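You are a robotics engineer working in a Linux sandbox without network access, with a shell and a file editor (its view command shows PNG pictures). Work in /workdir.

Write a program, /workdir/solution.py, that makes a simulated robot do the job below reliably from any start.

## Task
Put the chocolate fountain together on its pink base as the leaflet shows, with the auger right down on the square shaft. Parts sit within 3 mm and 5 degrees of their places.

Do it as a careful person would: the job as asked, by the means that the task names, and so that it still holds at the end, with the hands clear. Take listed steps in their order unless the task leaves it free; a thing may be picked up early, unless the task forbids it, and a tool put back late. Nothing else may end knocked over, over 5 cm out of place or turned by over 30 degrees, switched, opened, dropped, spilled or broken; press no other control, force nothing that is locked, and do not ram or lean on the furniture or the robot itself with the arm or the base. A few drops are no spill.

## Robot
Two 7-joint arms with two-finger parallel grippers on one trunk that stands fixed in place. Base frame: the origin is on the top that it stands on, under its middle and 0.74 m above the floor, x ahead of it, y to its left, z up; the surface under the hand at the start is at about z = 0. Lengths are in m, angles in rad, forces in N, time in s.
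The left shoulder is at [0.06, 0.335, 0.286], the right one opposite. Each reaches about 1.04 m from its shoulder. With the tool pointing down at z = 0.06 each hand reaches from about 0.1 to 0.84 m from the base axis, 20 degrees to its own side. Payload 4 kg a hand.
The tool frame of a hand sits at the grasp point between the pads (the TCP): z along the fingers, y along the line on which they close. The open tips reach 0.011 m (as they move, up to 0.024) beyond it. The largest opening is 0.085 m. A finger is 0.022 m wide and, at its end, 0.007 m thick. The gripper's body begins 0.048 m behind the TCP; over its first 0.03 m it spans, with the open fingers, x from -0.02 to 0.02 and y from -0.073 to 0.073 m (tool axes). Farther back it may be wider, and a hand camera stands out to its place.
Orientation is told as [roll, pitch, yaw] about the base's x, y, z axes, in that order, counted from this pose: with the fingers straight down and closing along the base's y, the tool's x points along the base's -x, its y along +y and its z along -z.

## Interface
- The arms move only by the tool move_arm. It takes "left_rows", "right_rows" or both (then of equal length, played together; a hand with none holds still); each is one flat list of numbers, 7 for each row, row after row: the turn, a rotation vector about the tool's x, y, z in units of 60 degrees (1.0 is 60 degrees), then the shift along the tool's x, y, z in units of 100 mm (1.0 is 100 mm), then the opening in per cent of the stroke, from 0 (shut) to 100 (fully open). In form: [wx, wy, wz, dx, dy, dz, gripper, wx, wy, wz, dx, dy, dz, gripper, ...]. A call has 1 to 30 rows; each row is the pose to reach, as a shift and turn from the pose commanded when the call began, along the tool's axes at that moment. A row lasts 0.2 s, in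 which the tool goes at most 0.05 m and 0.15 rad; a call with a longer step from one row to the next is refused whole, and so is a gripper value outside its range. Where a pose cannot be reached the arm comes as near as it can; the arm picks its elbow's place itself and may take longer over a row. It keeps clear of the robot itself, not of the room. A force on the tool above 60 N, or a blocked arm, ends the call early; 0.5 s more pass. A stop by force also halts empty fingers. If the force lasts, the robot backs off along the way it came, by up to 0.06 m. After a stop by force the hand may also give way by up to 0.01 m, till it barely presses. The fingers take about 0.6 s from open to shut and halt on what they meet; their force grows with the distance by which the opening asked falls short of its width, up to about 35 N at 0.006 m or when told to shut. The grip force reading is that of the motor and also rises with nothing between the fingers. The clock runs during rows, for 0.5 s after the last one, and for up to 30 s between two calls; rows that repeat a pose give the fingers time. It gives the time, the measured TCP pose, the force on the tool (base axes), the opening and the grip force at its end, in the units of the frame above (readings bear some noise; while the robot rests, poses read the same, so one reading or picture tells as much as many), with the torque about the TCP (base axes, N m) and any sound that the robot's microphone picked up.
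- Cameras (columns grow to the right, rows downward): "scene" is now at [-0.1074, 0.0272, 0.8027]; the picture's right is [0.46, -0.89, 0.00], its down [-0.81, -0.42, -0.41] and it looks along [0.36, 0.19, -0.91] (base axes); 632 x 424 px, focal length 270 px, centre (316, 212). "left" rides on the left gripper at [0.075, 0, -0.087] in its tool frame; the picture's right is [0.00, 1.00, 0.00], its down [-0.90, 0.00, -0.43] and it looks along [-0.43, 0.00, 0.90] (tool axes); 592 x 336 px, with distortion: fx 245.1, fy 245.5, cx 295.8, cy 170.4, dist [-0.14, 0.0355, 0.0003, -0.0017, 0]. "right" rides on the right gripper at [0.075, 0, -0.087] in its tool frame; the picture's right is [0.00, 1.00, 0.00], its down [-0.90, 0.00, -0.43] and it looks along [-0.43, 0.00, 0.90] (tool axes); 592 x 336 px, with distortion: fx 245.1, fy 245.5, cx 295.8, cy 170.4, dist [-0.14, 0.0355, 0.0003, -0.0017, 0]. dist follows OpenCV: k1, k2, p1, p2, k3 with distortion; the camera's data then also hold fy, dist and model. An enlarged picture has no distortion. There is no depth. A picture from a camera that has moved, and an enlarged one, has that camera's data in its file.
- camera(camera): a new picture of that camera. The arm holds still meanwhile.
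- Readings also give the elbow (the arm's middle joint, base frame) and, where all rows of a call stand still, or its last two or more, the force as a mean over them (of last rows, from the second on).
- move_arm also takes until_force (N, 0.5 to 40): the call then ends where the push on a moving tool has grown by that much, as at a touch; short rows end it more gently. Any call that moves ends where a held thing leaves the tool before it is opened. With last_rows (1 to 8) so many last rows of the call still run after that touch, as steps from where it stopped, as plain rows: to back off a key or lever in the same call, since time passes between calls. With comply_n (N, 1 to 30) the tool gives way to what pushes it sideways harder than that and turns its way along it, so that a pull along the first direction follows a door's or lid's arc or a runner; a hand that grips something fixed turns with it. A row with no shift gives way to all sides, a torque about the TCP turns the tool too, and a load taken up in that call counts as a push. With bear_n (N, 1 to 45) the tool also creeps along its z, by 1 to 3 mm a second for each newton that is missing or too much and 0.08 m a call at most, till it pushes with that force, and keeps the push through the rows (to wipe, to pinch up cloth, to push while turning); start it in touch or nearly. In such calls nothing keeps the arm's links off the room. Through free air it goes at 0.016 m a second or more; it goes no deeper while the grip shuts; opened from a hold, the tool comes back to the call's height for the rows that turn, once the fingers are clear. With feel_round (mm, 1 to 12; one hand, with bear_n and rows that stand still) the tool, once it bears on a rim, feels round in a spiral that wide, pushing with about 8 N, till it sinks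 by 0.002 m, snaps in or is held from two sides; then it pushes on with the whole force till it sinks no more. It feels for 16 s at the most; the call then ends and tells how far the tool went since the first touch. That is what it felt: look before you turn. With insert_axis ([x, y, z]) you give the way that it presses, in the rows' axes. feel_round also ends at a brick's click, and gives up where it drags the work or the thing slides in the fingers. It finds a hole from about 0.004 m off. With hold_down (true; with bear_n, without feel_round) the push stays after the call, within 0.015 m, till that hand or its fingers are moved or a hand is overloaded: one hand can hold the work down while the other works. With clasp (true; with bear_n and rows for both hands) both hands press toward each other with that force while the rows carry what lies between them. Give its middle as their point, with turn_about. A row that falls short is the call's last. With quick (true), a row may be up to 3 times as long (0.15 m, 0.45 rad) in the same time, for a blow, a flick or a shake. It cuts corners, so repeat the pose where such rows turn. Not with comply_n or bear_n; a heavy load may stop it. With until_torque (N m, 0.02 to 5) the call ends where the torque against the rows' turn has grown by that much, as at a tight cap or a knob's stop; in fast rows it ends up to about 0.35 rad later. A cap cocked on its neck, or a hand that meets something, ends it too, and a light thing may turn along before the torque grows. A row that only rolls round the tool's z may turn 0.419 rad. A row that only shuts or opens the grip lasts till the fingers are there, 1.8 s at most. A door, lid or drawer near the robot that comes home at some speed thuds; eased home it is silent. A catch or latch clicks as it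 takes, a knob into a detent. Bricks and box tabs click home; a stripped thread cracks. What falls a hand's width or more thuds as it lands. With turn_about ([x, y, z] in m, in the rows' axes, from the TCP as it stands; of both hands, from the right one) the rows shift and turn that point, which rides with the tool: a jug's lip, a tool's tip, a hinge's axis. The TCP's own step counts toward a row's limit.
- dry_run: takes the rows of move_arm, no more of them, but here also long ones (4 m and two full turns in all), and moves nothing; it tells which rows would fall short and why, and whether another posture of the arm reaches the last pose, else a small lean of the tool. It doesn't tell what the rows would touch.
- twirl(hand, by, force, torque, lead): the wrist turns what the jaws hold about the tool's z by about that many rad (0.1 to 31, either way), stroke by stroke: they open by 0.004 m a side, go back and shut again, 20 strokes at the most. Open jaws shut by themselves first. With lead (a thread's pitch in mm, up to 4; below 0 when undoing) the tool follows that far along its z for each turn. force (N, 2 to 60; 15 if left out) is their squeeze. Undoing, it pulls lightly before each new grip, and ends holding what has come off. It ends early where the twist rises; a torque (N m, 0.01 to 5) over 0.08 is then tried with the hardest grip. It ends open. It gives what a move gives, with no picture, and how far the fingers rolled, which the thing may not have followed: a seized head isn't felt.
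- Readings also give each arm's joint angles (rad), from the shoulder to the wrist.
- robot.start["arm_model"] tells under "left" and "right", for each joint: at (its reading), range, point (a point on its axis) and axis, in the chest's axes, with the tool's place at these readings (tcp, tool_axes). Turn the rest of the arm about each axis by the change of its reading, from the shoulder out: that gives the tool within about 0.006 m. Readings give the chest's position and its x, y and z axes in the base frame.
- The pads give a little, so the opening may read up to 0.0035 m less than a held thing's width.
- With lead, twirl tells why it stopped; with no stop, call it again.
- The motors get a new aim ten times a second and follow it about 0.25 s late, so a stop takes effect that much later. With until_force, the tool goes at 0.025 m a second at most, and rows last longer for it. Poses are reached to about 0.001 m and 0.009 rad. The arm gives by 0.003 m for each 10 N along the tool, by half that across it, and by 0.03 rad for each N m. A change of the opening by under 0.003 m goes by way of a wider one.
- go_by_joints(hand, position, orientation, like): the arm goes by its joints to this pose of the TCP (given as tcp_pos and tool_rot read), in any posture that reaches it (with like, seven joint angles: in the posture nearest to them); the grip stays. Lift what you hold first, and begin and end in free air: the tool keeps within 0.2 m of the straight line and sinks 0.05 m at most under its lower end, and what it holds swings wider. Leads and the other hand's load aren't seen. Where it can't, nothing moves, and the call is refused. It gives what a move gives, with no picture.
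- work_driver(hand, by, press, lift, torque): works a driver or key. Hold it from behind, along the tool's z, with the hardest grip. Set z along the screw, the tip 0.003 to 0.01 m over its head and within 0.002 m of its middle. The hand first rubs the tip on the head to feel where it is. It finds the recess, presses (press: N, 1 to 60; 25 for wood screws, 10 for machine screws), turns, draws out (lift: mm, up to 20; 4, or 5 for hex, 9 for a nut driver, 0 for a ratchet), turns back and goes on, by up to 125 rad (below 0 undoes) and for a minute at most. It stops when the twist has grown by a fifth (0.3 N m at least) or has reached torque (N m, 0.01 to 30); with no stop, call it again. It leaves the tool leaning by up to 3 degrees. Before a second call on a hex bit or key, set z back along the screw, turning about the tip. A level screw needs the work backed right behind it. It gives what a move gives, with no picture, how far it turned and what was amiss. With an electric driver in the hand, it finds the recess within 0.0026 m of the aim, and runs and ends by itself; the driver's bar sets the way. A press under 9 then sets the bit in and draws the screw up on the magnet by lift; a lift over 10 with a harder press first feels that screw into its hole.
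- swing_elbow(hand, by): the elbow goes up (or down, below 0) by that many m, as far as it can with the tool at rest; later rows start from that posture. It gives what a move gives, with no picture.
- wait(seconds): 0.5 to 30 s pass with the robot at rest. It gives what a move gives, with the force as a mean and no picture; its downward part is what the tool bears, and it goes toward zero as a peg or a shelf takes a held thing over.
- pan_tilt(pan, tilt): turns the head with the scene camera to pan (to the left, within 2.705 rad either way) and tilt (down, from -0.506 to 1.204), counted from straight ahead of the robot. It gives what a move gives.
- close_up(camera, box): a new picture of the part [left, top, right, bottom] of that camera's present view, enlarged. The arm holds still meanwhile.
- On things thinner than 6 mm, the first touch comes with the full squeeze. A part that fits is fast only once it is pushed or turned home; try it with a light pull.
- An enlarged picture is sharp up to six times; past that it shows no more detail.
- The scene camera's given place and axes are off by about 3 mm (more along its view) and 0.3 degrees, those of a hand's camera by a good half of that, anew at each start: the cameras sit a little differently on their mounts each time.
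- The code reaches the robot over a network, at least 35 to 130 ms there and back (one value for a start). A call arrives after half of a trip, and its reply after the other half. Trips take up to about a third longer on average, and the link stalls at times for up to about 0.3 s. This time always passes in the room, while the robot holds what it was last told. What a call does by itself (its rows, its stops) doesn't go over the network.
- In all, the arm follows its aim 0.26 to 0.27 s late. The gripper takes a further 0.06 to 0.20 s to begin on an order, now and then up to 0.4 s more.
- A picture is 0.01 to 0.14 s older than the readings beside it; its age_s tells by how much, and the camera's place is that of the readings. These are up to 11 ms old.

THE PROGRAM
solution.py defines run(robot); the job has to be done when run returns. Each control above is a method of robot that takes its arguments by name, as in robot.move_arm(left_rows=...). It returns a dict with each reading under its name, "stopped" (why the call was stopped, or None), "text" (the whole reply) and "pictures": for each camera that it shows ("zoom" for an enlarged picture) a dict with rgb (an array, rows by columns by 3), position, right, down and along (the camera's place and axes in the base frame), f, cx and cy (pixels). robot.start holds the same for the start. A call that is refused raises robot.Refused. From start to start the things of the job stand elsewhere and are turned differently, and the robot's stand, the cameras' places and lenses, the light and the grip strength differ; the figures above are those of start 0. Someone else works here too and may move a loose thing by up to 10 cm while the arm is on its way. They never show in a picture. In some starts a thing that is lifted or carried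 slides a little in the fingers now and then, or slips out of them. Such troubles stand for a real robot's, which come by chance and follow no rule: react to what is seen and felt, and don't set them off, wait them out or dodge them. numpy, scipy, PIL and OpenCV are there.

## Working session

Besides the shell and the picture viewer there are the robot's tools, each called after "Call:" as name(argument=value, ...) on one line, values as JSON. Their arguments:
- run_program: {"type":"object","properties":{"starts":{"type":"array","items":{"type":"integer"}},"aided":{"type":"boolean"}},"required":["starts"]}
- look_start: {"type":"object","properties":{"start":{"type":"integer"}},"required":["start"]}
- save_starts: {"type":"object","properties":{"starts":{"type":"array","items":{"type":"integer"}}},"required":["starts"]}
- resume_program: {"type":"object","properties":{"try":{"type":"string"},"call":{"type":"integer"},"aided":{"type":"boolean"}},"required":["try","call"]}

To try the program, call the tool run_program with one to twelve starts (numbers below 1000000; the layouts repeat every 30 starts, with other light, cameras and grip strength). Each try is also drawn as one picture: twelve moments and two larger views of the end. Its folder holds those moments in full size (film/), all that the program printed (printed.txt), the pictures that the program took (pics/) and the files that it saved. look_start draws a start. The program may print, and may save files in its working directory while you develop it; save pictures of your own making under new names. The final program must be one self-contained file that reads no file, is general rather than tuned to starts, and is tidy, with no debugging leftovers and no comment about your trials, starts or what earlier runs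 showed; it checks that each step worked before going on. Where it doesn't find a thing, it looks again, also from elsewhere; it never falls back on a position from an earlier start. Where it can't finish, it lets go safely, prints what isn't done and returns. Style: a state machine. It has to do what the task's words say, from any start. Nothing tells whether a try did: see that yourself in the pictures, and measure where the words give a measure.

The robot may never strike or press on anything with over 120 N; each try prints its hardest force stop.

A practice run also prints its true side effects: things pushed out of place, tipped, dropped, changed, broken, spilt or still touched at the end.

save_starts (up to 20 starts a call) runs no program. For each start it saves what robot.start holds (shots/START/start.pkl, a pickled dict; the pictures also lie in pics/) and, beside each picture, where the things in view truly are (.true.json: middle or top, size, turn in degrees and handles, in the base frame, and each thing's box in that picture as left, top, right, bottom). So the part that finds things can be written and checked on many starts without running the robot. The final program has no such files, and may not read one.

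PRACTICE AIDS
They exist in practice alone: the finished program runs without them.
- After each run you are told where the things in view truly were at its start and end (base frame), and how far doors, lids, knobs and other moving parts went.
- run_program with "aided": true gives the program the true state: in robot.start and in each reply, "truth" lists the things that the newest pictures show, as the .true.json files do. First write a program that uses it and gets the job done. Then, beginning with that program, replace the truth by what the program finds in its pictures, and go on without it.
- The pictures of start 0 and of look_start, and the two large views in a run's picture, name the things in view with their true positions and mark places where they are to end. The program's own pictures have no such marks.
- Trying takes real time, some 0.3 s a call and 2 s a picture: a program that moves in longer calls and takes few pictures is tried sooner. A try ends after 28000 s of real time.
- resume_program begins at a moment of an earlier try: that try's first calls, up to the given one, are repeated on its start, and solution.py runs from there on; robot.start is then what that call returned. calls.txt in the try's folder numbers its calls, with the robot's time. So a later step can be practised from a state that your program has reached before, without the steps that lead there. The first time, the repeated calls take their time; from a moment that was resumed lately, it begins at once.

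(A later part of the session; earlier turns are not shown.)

```bash
cd /workdir; cat src/d_arm.py src/f_plan.py
```

```text
# ---------------------------------------------------------------- the arms and the room

STROKE = 0.085
PAD_HALF = 0.011
PAD_BALLS = 16
LINK_BALLS = 12


def tip_reach(opening):
    """How far beyond the TCP the fingers end; they grow longer as they shut."""
    return np.interp(opening, (0.026, 0.04, 0.055, 0.07, STROKE), (0.0225, 0.0215, 0.02, 0.0165, 0.011))


def hand_balls(opening):
    """Balls (x, y, z, radius) in the tool frame that fill pads, finger links, palm, camera and wrist."""
    half, tip = opening / 2, tip_reach(opening)
    balls = [(x, side * (half + 0.004), tip - back, 0.006)
             for side in (1, -1) for x in (0.006, -0.006) for back in (0.006, 0.016, 0.026, 0.036)]
    for side in (1, -1):
        balls += [(0, side * (half + 0.015), tip - 0.045, 0.016), (0, side * (half / 2 + 0.033), -0.06, 0.02),
                  (0, side * 0.04, -0.085, 0.021), (0, side * (half / 2 + 0.006), -0.06, 0.02),
                  (0.062, side * 0.03, -0.152, 0.023)]
    balls += [(0, 0, -0.073, 0.025), (-0.044, 0, -0.094, 0.017), (-0.044, 0, -0.11, 0.017), (0.085, 0, -0.099, 0.02),
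              (0.06, 0, -0.12, 0.016), (0.062, 0, -0.152, 0.023), (0, 0, -0.112, 0.041), (0, 0, -0.145, 0.045)]
    return np.array(balls + [(0, 0, -back, 0.053) for back in (0.185, 0.225, 0.265, 0.31)])


def grasps(step, yaw, tilt):
    """Tool poses in the part's frame, leaning by tilt with the camera uppermost."""
    axes = turn(np.multiply.outer(tilt, (0, 1, 0))) @ FINGERS_DOWN
    corner = polar(PAD_HALF * np.cos(2 * tilt), 0, step.fingertip * MM)
    return upright(0, 0, 0, yaw) @ frame(corner - axes @ (-PAD_HALF, 0, tip_reach(step.width * MM)), axes)


def pinches(step, yaw, tilt, bite):
    """Tool poses from any side of the part, with the fingertips so far past its axis."""
    axes = about_z(yaw) @ turn(np.multiply.outer(tilt, (0, 1, 0))) @ FINGERS_DOWN
    return backed(frame(UP * step.fingertip * MM, axes), tip_reach(step.width * MM) - bite)


def backed(tool, by):
    return tool @ upright(0, 0, -by)


def dread(gap, wanted):
    """A cost that grows from nothing at the wanted gap to one at none, and is endless beyond."""
    return np.where(gap > 0, np.clip(1 - gap / wanted, 0, 1) ** 2, np.inf)


def from_line(points, start, end):
    way = np.subtract(end, start)
    share = np.clip((points - start) @ way / (way @ way), 0, 1)
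    return np.linalg.norm(points - start - share[..., None] * way, axis=-1)


class Arm:
    """One arm's kinematics, for many postures at once."""

    def __init__(self, model, chest):
        self.rest = np.array(model["at"])
        self.low, self.high = np.transpose(model["range"])
        self.axes, self.points = unit(np.array(model["axis"])), np.add(model["point"], chest)
        self.tool = frame(np.add(model["tcp"], chest), turn(turn_of(np.transpose(model["tool_axes"]))))
        self.foot = self.points[0] * (1, 1, 0)
        self.skews = np.cross(np.eye(3), self.axes[:, None])

    def forward(self, joints):
        """The tool's pose, and a point and the direction of each joint's axis."""
        angles = (joints - self.rest)[..., None, None]
        turns = np.eye(3) + np.sin(angles) * self.skews + (1 - np.cos(angles)) * (self.skews @ self.skews)
        axes, place = np.broadcast_to(np.eye(3), joints.shape[:-1] + (3, 3)), 0.0
        points, ways = [], []
        for index, point in enumerate(self.points):
            points.append(axes @ point + place)
            ways.append(axes @ self.axes[index])
            axes = axes @ turns[..., index, :, :]
            place = points[-1] - axes @ point
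        return frame(place, axes) @ self.tool, np.stack(points, -2), np.stack(ways, -2)

    def solve(self, joints, goals, rounds):
        """Steps the postures toward tool poses with the least joint motion; also tells what is left over."""
        for _ in range(rounds):
            tools, points, ways = self.forward(joints)
            place = tools[..., :3, 3]
            error = np.concatenate([3 * (goals[..., :3, 3] - place),
                                    turn_of(goals[..., :3, :3] @ np.swapaxes(tools[..., :3, :3], -1, -2))], -1)
            slopes = np.concatenate([3 * np.cross(ways, place[..., None, :] - points), ways], -1)
            square = np.swapaxes(slopes, -1, -2) @ slopes + 1e-3 * np.eye(6)
            step = (slopes @ np.linalg.solve(square, error[..., None]))[..., 0]
            step /= np.maximum(abs(step).max(-1, keepdims=True) / 0.5, 1)
            joints = np.clip(joints + step, self.low, self.high)
        return joints, np.linalg.norm(error, axis=-1)

    def track(self, joints, paths):
        """The postures along paths of tool poses, and whether each path can be followed."""
        postures, fine = [], True
        for goals in np.swapaxes(paths, 0, 1):
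            joints, left = self.solve(joints, goals, 3)
            postures.append(joints)
            fine = fine & (left < 0.01)
        return np.stack(postures, 1), fine

    def freedom(self, joints):
        """How far a posture is from the nearest joint limit, and from a stretched elbow."""
        return np.minimum(np.minimum(joints - self.low, self.high - joints).min(-1), joints[..., 3] - 0.3)

    def strain(self, postures):
        """The cost of paths that come near a joint limit or a straight wrist."""
        return 3 * dread(self.freedom(postures).min(1) - 0.08, 0.35) + dread(abs(postures[..., 5]).min(1) + 0.01, 0.5)

    def balls(self, joints, opening):
        """Centres and radii of the balls that fill the hand, the forearm and the upper arm."""
        tools, points, _ = self.forward(joints)
        hand = hand_balls(opening)
        shoulder, elbow, wrist = (points[..., None, index, :] for index in (1, 3, 5))
        share = np.linspace(0, 1, LINK_BALLS // 2, endpoint=False)[:, None]
        centres = [carry(tools, hand[:, :3]), elbow + share[::-1] * (wrist - elbow),
                   shoulder + share * (elbow - shoulder)]
        return np.concatenate(centres, -2), np.append(hand[:, 3], np.full(LINK_BALLS, 0.06))


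class Room:
    """What is known of the table and of what stands on it."""

    # The corners and the faces of the leaflet's stand, and the head camera's pole as rods.
    LEAFLET = np.array([(x, y, z) for x in (-0.21, 0.21) for y, z in ((-0.097, 0), (0.056, 0.265), (0.097, 0))])
    FACES = np.array([(1, 0, 0, 0.21), (-1, 0, 0, 0.21), (0, -0.866, 0.5, 0.085), (0, 0.988, 0.153, 0.096),
                      (0, 0, 1, 0.265)])
    POLE = (((0, 0, 0), (0, 0, 0.17), 0.065), ((0, 0, 0.14), (-0.13, 0, 0.78), 0.04),
            ((-0.15, 0, 0.8), (-0.1, 0, 0.8), 0.09))

    def __init__(self):
        self.ends = self.far = self.leaflet = None
        self.poses, self.lost = {}, set(PARTS)

    def enter(self, part, pose):
        self.poses[part] = pose
        self.lost.discard(part)

    def missing(self):
        return [part for part in PARTS if part in self.lost]

    def floor(self):
        """The height under which something not yet found may stand."""
        return 0.27 if self.leaflet is None else max((part.height + 0.005 for part in self.lost), default=0.0)

    def clashes(self, part, pose):
        """Whether a part in this pose would be where a known one is."""
        core = carry(pose, UP * np.linspace(0.2, 0.8, 4)[:, None] * part.height)
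        return self.from_parts(core, self.poses).min() < part.radius - 0.01 or any(
            np.linalg.norm(part.middle(pose) - known.middle(place)) < 0.8 * known.radius
            for known, place in self.poses.items())

    def from_faces(self, points):
        return local(self.leaflet, points) @ self.FACES[:, :3].T - self.FACES[:, 3]

    def from_leaflet(self, points):
        return np.ones(points.shape[:-1]) if self.leaflet is None else self.from_faces(points).max(-1)

    def from_parts(self, points, parts):
        gaps = np.ones(points.shape[:-1])
        for part in parts:
            gaps = np.minimum(gaps, part.distance(local(self.poses[part], points)))
        return gaps

    def distance(self, points, but=()):
        """From everything but the table top and the named parts. Either end of the table may meet a wall."""
        x, y, z = np.moveaxis(points, -1, 0)
        gaps = [y - self.ends[0] + 0.04, self.ends[1] + 0.04 - y, np.maximum(self.far + 0.03 - x, z - 0.33), x + 0.3,
                self.from_leaflet(points), self.from_parts(points, [part for part in self.poses if part not in but])]
        return np.min(gaps + [from_line(points, start, end) - radius for start, end, radius in self.POLE], 0)

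    def hides(self, points, eye, but=()):
        """Whether the leaflet, the pole or a known part stands between points and an eye."""
        hidden = np.zeros(len(points), bool)
        if self.leaflet is not None:
            start, end = (self.from_faces(v) - 0.004 for v in (points, eye))
            share = start / (start - end + 1e-12)
            hidden |= np.where(start > 0, np.where(end > 0, 2, share), 0).max(1) <= np.where(end > 0, share, 1).min(1)
        for part, pose in self.poses.items():
            if part not in but:
                hidden |= part.hides(local(pose, points), local(pose, eye)[0])
        return hidden


def behind_balls(points, eye, centres, radii):
    way = points - eye
    length = np.linalg.norm(way, axis=1, keepdims=True)
    along = way / length @ (centres - eye).T
    return ((((centres - eye) ** 2).sum(1) - along ** 2 < radii ** 2) & (along > radii) & (along < length)).any(1)


# ---------------------------------------------------------------- planning

HOVER = 0.09         # how far behind a grasp the hand begins to reach for it
SAG = 0.017          # how far a part may slide down in the fingers
OVER = 0.03          # how far above the stack a part arrives
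LANDING = 0.05       # how far above the table a part arrives that is set aside
TWIST = 100 * DEG    # the turn within which the auger's socket must meet the square shaft
REST = np.array([0, -0.3, 0, 0.85, 0, 0.95, 0])
LIFTS = (0.02, 0.04, 0.07, 0.1, 0.15, 0.25)
RISE = (0, 0.1, 0.3, 0.6)
WAY = 23             # poses on a flight


def stood_up(pose):
    return frame(pose[:3, 3], turn(unit(np.cross(pose[:3, 2], UP)) * lean_of(pose)) @ pose[:3, :3])


@dataclass
class Errand:
    """A part is to go from its start to its seat on the stack, or else aside, to stand on the table."""
    step: Step
    start: np.ndarray
    seat: np.ndarray
    stack: tuple
    aside: bool


@dataclass
class Plan:
    """Which hand runs an errand, how it grasps the part, and its posture where it hovers before that."""
    hand: str
    errand: Errand
    cost: float = np.inf
    grasp: np.ndarray = None
    joints: np.ndarray = None
    lift: np.ndarray = None


class Planner:
    """Chooses postures and paths by trying many at random."""

    def __init__(self, rig, room):
        self.rig, self.room = rig, room
        self.random = np.random.default_rng(1)

    def postures(self, hand, tools):
        """A posture for each tool pose, from a random start, and whether it reaches the pose with room to spare."""
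        arm = self.rig.arms[hand]
        seeds = self.random.normal((0, 0.5, 0, 1.6, 0, 0.9, 0), (0.5, 0.3, 0.6, 0.3, 0.9, 0.9, 1.4), (len(tools), 7))
        way = tools[:, :3, 3] - arm.foot
        seeds[:, 0] += np.arctan2(way[:, 1], way[:, 0]) * arm.axes[0, 2]
        joints, left = arm.solve(np.clip(seeds, arm.low + 0.3, arm.high - 0.3), tools, 22)
        return joints, (left < 0.002) & (arm.freedom(joints) > 0.1)

    def from_robot(self, hand, points, rested):
        """From both arms' columns and from the other arm, as it stands or at rest."""
        tool, joints, _ = self.rig.arms[other(hand)].forward(REST if rested else self.rig.joints(other(hand)))
        corners = [joints[1], joints[3], joints[5], tool[:3, 3]]
        limbs = list(zip(corners, corners[1:], (0.065, 0.065, 0.1)))
        limbs += [(arm.foot, arm.foot + 0.3 * UP, 0.06) for arm in self.rig.arms.values()]
        return np.min([from_line(points, start, end) - radius for start, end, radius in limbs], 0)

    def clearance(self, hand, joints, opening, near=(), gone=(), rested=False):
        """The arm's least gap from room and robot, and that from the table and from the parts it works on."""
        centres, radii = self.rig.arms[hand].balls(joints, opening)
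        gaps = self.room.distance(centres, near + gone)
        upper = len(radii) - LINK_BALLS // 2
        gaps[..., :upper] = np.minimum(gaps[..., :upper], self.from_robot(hand, centres[..., :upper, :], rested))
        palm = slice(PAD_BALLS, -LINK_BALLS - 2)
        folded = np.linalg.norm(centres[..., palm, None, :] - centres[..., None, upper:, :], axis=-1).min(-1)
        gaps[..., palm] = np.minimum(gaps[..., palm], folded - radii[-1])
        close = np.minimum(centres[..., 2] - self.room.floor(), self.room.from_parts(centres, near)) - radii
        return (gaps - radii).min(-1), close[..., PAD_BALLS if near else 0:upper].min(-1)

    def gap(self, hand, joints, load=(), grasp=None):
        """The least gap of the arm, and of the part that it holds by a grasp, from all else."""
        gap = np.minimum(*self.clearance(hand, joints, self.rig.opening(hand), gone=load))
        for part in load:
            skin = carry(self.rig.arms[hand].forward(joints)[0] @ np.linalg.inv(grasp), part.skin)
            gaps = self.room.distance(skin, load), self.from_robot(hand, skin, False), skin[..., 2]
            gap = np.minimum(gap, np.min(gaps, (0, -1)))
        return gap

    def route(self, hand, goal, *load):
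        """Postures between which the arm can go straight in its joints, from where it is to the goal."""
        arm, ends = self.rig.arms[hand], np.array([self.rig.joints(hand), goal])
        raised = [arm.solve(ends, shifted(arm.forward(ends)[0], rise * UP), 8)[0] for rise in (0.06, 0.15, 0.28)]
        weights = self.random.dirichlet((1, 1, 0.7), 40)
        between = weights @ np.vstack([ends, REST]) + self.random.normal(0, 0.25, (40, 7))
        nodes = np.vstack(raised + [between])
        nodes = np.vstack([ends, nodes[(arm.freedom(nodes) > 0.05) & (self.gap(hand, nodes, *load) > 0.01)]])
        lengths = np.linalg.norm((nodes[:, None] - nodes) * (1, 1, 0.7, 0.8, 0.4, 0.5, 0.2), axis=-1) + 0.1
        start_gap, goal_gap = self.gap(hand, ends, *load) - 0.003

        @lru_cache(None)
        def gaps(one, two):
            share = np.linspace(0, 1, int(lengths[one, two] / 0.03) + 2)[:, None]
            return self.gap(hand, nodes[one] + share * (nodes[two] - nodes[one]), *load)

        def free(one, two, margin):
            gone = np.linspace(0, lengths[one, two], len(gaps(one, two)))
            rise = min(0.1, 4 * margin) * gone
            needed = np.minimum(start_gap + rise if one == 0 else margin, goal_gap + rise[::-1] if two == 1 else margin)
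            return (gaps(one, two) >= np.minimum(needed, margin)).all()

        for margin in (0.045, 0.025, 0.01, 0.004):
            costs = lengths.copy()
            for _ in range(120):
                before = shortest_path(costs, indices=0, return_predecessors=True)[1]
                if before[1] < 0:
                    break
                path = [1]
                while path[0] != 0:
                    path.insert(0, before[path[0]])
                blocked = next((leg for leg in zip(path, path[1:]) if not free(*leg, margin)), None)
                if blocked is None:
                    return nodes[path]
                costs[blocked] = 0
        return None

    def way_out(self, hand, goal):
        """The last pose on the straight way to a goal before the arm would come too close to something."""
        tools = blend(self.rig.tool(hand), goal, np.linspace(0, 1, 10))
        postures = self.rig.arms[hand].track(self.rig.joints(hand)[None], tools[None])[0][0]
        gaps = self.clearance(hand, postures, self.rig.opening(hand), gone=PARTS)[0]
        return tools[np.logical_and.accumulate(gaps >= min(gaps[0], 0.004) - 0.003)][-1]

    def views(self, hand, point, ranges, slants, count=600):
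        """Free postures whose camera sees a point from these ranges and slants; their cameras' poses and costs."""
        draw = self.random.uniform
        tilt = draw(-10, 50, count) * DEG
        axes = about_z(draw(-np.pi, np.pi, count)) @ turn(np.multiply.outer(tilt, (0, 1, 0))) @ FINGERS_DOWN
        sight = unit(np.stack([draw(-0.4, 0.4, count), draw(-0.35, -0.05, count), np.ones(count)], -1))
        eyes = frame(axes=axes) @ self.rig.lenses[hand]
        way = (eyes[:, :3, :3] @ sight[..., None])[..., 0]
        eyes[:, :3, 3] = point - way * draw(*ranges, (count, 1))
        slant = np.arccos(-way[:, 2]) / DEG
        eyes = eyes[(slant > slants[0]) & (slant < slants[1])]
        arm, tools = self.rig.arms[hand], eyes @ np.linalg.inv(self.rig.lenses[hand])
        here = self.rig.joints(hand)
        near, left = arm.solve(np.tile(here, (len(tools), 1)), tools, 22)
        joints, fine = self.postures(hand, tools)
        joints, eyes = np.vstack([near, joints]), np.vstack([eyes, eyes])
        fine = np.append((left < 0.002) & (arm.freedom(near) > 0.1), fine)
        joints, eyes = joints[fine], eyes[fine]
        costs = 3 * dread(self.gap(hand, joints) - 0.015, 0.04) + dread(arm.freedom(joints), 0.4)
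        costs += 0.3 * np.linalg.norm((joints - here) * (1, 1, 1, 1, 0.7, 0.7, 0.3), axis=1)
        fine = np.isfinite(costs)
        return joints[fine], eyes[fine], costs[fine]

    def flights(self, hand, errand, start, count):
        """Random paths of an upright part: lifted, carried in a bow round the shoulder, raised to above the stack."""
        foot, share, normal = self.rig.arms[hand].foot, np.linspace(0, 1, WAY), self.random.normal
        one, two = (complex(*(pose[:3, 3] - foot)[:2]) for pose in (start, errand.seat))
        turns = (np.angle(two) - np.angle(one)) * share
        bows = normal(0, (0.09, 0.04), (count, 2)) * self.random.choice((0.1, 0.6, 1), (count, 1))
        track = (np.interp(share, (0, 1), (abs(one), abs(two))) * np.exp(1j * (np.angle(one) + turns))
                 + 1j * np.exp(1j * np.angle(two - one)) * (bows @ np.sin(np.outer((1, 2), np.pi * share))))
        near = np.clip(1 - (abs(track - two) - errand.step.part.radius - BASIN.radius - 0.015) / 0.08, 0, 1)
        lifts = self.random.choice(LIFTS, (count, 1), p=(0.35, 0.25, 0.15, 0.1, 0.08, 0.07))
        heights = lifts + np.maximum(errand.step.entry * MM + OVER - lifts, 0) * near
        sweeps = turns * self.random.random((count, 1)) + normal(0, 0.9, (count, 1)) * share
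        way = frame(foot + polar(abs(track), np.angle(track), heights), about_z(sweeps) @ start[:3, :3])
        return np.concatenate([shifted(start, (heights[:, :1] * RISE)[..., None] * UP), way], 1)

    def exposure(self, part, flights):
        """The cost of carrying a part high, far, or over other things."""
        places = flights[:, -WAY:, :3, 3]
        gaps = self.room.distance(places * (1, 1, 0) + 0.02 * UP, (part,)) - part.radius
        lengths = np.linalg.norm(np.diff(places[..., :2], axis=1), axis=-1)
        return (lengths * (1 + 8 * np.clip(1 - gaps[:, 1:] / 0.03, 0, 1))).sum(1) + 15 * places[..., 2].mean(1)

    def deliveries(self, hand, errand, joints, grasp, start):
        """Draws a flight for each posture and grasp, and tells what each costs up to the hand's retreat."""
        arm, step, part = self.rig.arms[hand], errand.step, errand.step.part
        flights = self.flights(hand, errand, start, len(joints))
        drops = np.outer(step.seat * MM - flights[:, -1, 2, 3], np.linspace(0.2, 1, 5))
        down = shifted(flights[:, -1:], drops[..., None] * UP)
        twists = upright(0, 0, 0, TWIST * np.sin(np.linspace(0, np.pi, 17 * (part is AUGER))))
        tools = np.concatenate([flights, down, down[:, -1:] @ twists], 1) @ grasp[:, None]
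        retreats = backed(tools[:, -1:], np.array([0.5, 1]) * HOVER)
        postures, fine = arm.track(joints, np.concatenate([tools, retreats], 1))
        strides = np.diff(postures, axis=1) * (1, 1, 1, 1, 1, 1, 0.4)
        rough = (arm.strain(postures) + 0.12 * np.linalg.norm(strides, axis=-1).sum(1)
                 + 3 * np.maximum(abs(strides).max((1, 2)) - 0.3, 0) + self.exposure(part, flights))
        costs = np.full(len(joints), np.inf)
        best = np.array([index for index in np.argsort(rough) if fine[index] and np.isfinite(rough[index])])
        for batch in (best[first:first + 40] for first in range(0, len(best), 40)):
            if costs.min() < rough[batch[0]] + 0.3:
                break
            far, close = self.clearance(hand, postures[batch], step.width * MM + 0.008, errand.stack, (part,), True)
            skin = carry(flights[batch, -WAY:], part.skin - SAG * UP * (part.skin[:, 2:] < 2 * MM))
            load = np.minimum(self.room.distance(skin, errand.stack + (part,)), self.from_robot(hand, skin, True))
            costs[batch] = (rough[batch] + 4 * dread(far.min(1) - 0.003, 0.03) + dread(close.min(1), 0.008)
                            + 4 * dread(load.min((1, 2)) - 0.008, 0.03)
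                            + dread(self.room.from_parts(skin, errand.stack).min((1, 2)) - 0.006, 0.006))
        return flights, costs

    def landings(self, hand, errand, grasp):
        """Draws a way of standing the part on the table for each grasp. Gives the postures above it, and the costs."""
        arm, step, part, count = self.rig.arms[hand], errand.step, errand.step.part, len(grasp)
        places = grid((0.15, self.room.ends[0] + 0.15), (0.55, self.room.ends[1] - 0.15), 0.02)
        reach = np.min([np.linalg.norm(places - arm.foot, axis=1) for arm in self.rig.arms.values()], 0)
        way = np.linalg.norm(places[:, :2] - errand.seat[:2, 3], axis=1)
        costs = (4 * dread(self.room.distance(places + 0.02 * UP, (part,)) - part.radius - 0.02, 0.1)
                 + 4 * dread(reach - 0.2, 0.15) + 3 * abs(way - 0.27))
        odds = np.exp(-2 * costs)
        drawn = self.random.choice(len(places), count, p=odds / odds.sum())
        most = 95 if lean_of(errand.start) > 140 * DEG else step.steady
        leans = self.random.uniform(-0.2, 1, count).clip(0) * most
        tipped = turn(unit(np.cross(UP, grasp[:, :3, 2])) * leans[:, None] * DEG)
        axes = about_z(self.random.uniform(-np.pi, np.pi, count)) @ tipped
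        tools = frame(places[drawn] - UP * (axes[:, 2] @ part.skin.T).min(1)[:, None], axes) @ grasp
        joints, fine = self.postures(hand, shifted(tools, LANDING * UP))
        postures, tracked = arm.track(joints, backed(tools[:, None], np.linspace(0, HOVER, 3)))
        far, close = self.clearance(hand, np.hstack([joints[:, None], postures]), step.spread, (), (part,), True)
        costs = (costs[drawn] + leans / 40 + 3 * (leans > step.steady) + arm.strain(postures)
                 + 4 * dread(far.min(1) - 0.005, 0.03) + dread(close.min(1) + 0.002, 0.012))
        return joints, np.where(fine & tracked, costs, np.inf)

    def lifts(self, hand, errand, joints, grasp):
        """Draws a way of lifting the part from where it lies for each posture and grasp, and tells what each costs."""
        arm, step, part, start = self.rig.arms[hand], errand.step, errand.step.part, errand.start
        skin = carry(start, part.skin)
        threaded = np.linalg.norm(part.middle(start)[:2] - errand.seat[:2, 3]) < 0.02
        lifts = self.random.normal(0, 0.06, (len(joints), 3)) * self.random.choice((0, not threaded), (len(joints), 1))
        lifts[:, 2] = max(0.1, threaded * (step.entry * MM + 0.03 - skin[:, 2].min()))
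        ways = lifts[:, None] * np.array([0.05, 0.12, 0.25, 0.4, 0.6, 0.8, 1])[:, None]
        postures, fine = arm.track(joints, shifted((start @ grasp)[:, None], ways))
        far, close = self.clearance(hand, postures, step.width * MM, errand.stack, (part,), True)
        load = self.room.distance(skin + ways[:, :, None], (part,)).min(-1)
        return lifts, np.where(fine, dread(np.minimum(far, close).min(1), 0.01) + arm.strain(postures)
                               + np.clip(1 - load / 0.004, 0, 1).sum(1) + 3 * np.hypot(*lifts.T[:2]), np.inf)

    def holds(self, errand, count):
        """Random grasps of the part where the hand has room, and what speaks against each."""
        step, part, draw = errand.step, errand.step.part, self.random.uniform
        least, best, most = np.array(step.tilts) * DEG
        tilts = np.where(draw(size=count) < 0.3, best, draw(least, most, count))
        yaws = draw(-np.pi, np.pi, count)
        yaws -= wrap(yaws, part.period) if part is BASIN else 0
        grasp, costs = grasps(step, yaws, tilts), 1.2 * abs(tilts - best)
        if lean_of(errand.start) > 40 * DEG:
            up, count = errand.start[2, :3], 5 * count
            yaws = np.arctan2(up[1], up[0]) + self.random.normal(0, 0.25 / max(np.hypot(*up[:2]), 0.1), count)
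            tilts, bites = lean_of(errand.start) + draw(-1.3, 1.3, count), draw(0.003, 0.014, count)
            grasp = pinches(step, yaws, tilts, bites) @ upright(0, 0, 0, np.pi * (draw(size=count) < 0.5))
            flush = part.distance(carry(grasp, hand_balls(step.width * MM)[:PAD_BALLS, :3])).min(1) > 2.5 * MM
            grasp, costs = grasp[flush], 1.4 - 100 * bites[flush]
        balls = np.vstack([hand_balls(step.spread), hand_balls(step.width * MM)[:PAD_BALLS]])
        for back in (0, 0.012, 0.024, 0.04):
            centres = carry(backed(errand.start @ grasp, back), balls[:, :3])
            things, table = (np.array([self.room.distance(centres, (part,)), centres[..., 2]]) - balls[:, 3]).min(-1)
            costs = costs + dread(things - MM, 0.01) + dread(table, 0.005)
            free = np.flatnonzero(np.isfinite(costs))[:700]
            grasp, costs = grasp[free], costs[free]
        return grasp, costs

    def fetch(self, hand, errand, count):
        """The best way that this hand has of grasping the part such that it can also deliver it."""
        arm, step, plan = self.rig.arms[hand], errand.step, Plan(hand, errand)
        grasp, costs = self.holds(errand, count)
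        joints, fine = self.postures(hand, errand.start @ grasp)
        if not fine.any():
            return plan
        grasp, costs = grasp[fine], costs[fine]
        postures, fine = arm.track(joints[fine], backed((errand.start @ grasp)[:, None], np.linspace(0, HOVER, 4)))
        far, close = self.clearance(hand, postures, step.spread, (step.part,) + errand.stack * errand.aside, (), True)
        costs += 4 * dread(far.min(1) - 0.002, 0.03) + dread(close.min(1), 0.008) + arm.strain(postures)
        costs[~fine] = np.inf
        if not np.isfinite(costs).any():
            return plan
        odds = np.exp(costs.min() - costs)
        drawn = self.random.choice(len(costs), count, p=odds / odds.sum())
        grasp, postures, costs, lifts = grasp[drawn], postures[drawn], costs[drawn], np.zeros((count, 3))
        if errand.aside:
            lifts, effort = self.lifts(hand, errand, postures[:, 0], grasp)
            costs += effort + self.landings(hand, errand, np.repeat(grasp, 4, 0))[1].reshape(-1, 4).min(1)
        else:
            costs += self.deliveries(hand, errand, postures[:, 0], grasp, errand.start)[1]
        best = costs.argmin()
        return Plan(hand, errand, costs[best], grasp[best], postures[best, -1], lifts[best])

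    def delivery(self, hand, errand, grasp):
        """The best flight for the part that the hand has just taken, or None."""
        start = self.rig.tool(hand) @ np.linalg.inv(grasp)
        for count in (500, 1500):
            joints = np.tile(self.rig.joints(hand), (count, 1))
            flights, costs = self.deliveries(hand, errand, joints, np.tile(grasp, (count, 1, 1)), start)
            if np.isfinite(costs.min()):
                return flights[costs.argmin()]
        return None

    def landing(self, hand, errand, grasp):
        """The best postures from which to set down the part that the hand holds."""
        joints, costs = self.landings(hand, errand, np.tile(grasp, (2500, 1, 1)))
        costs += 0.15 * np.linalg.norm(joints - self.rig.joints(hand), axis=1)
        return joints[np.argsort(costs)[:min(4, np.isfinite(costs).sum())]]
```

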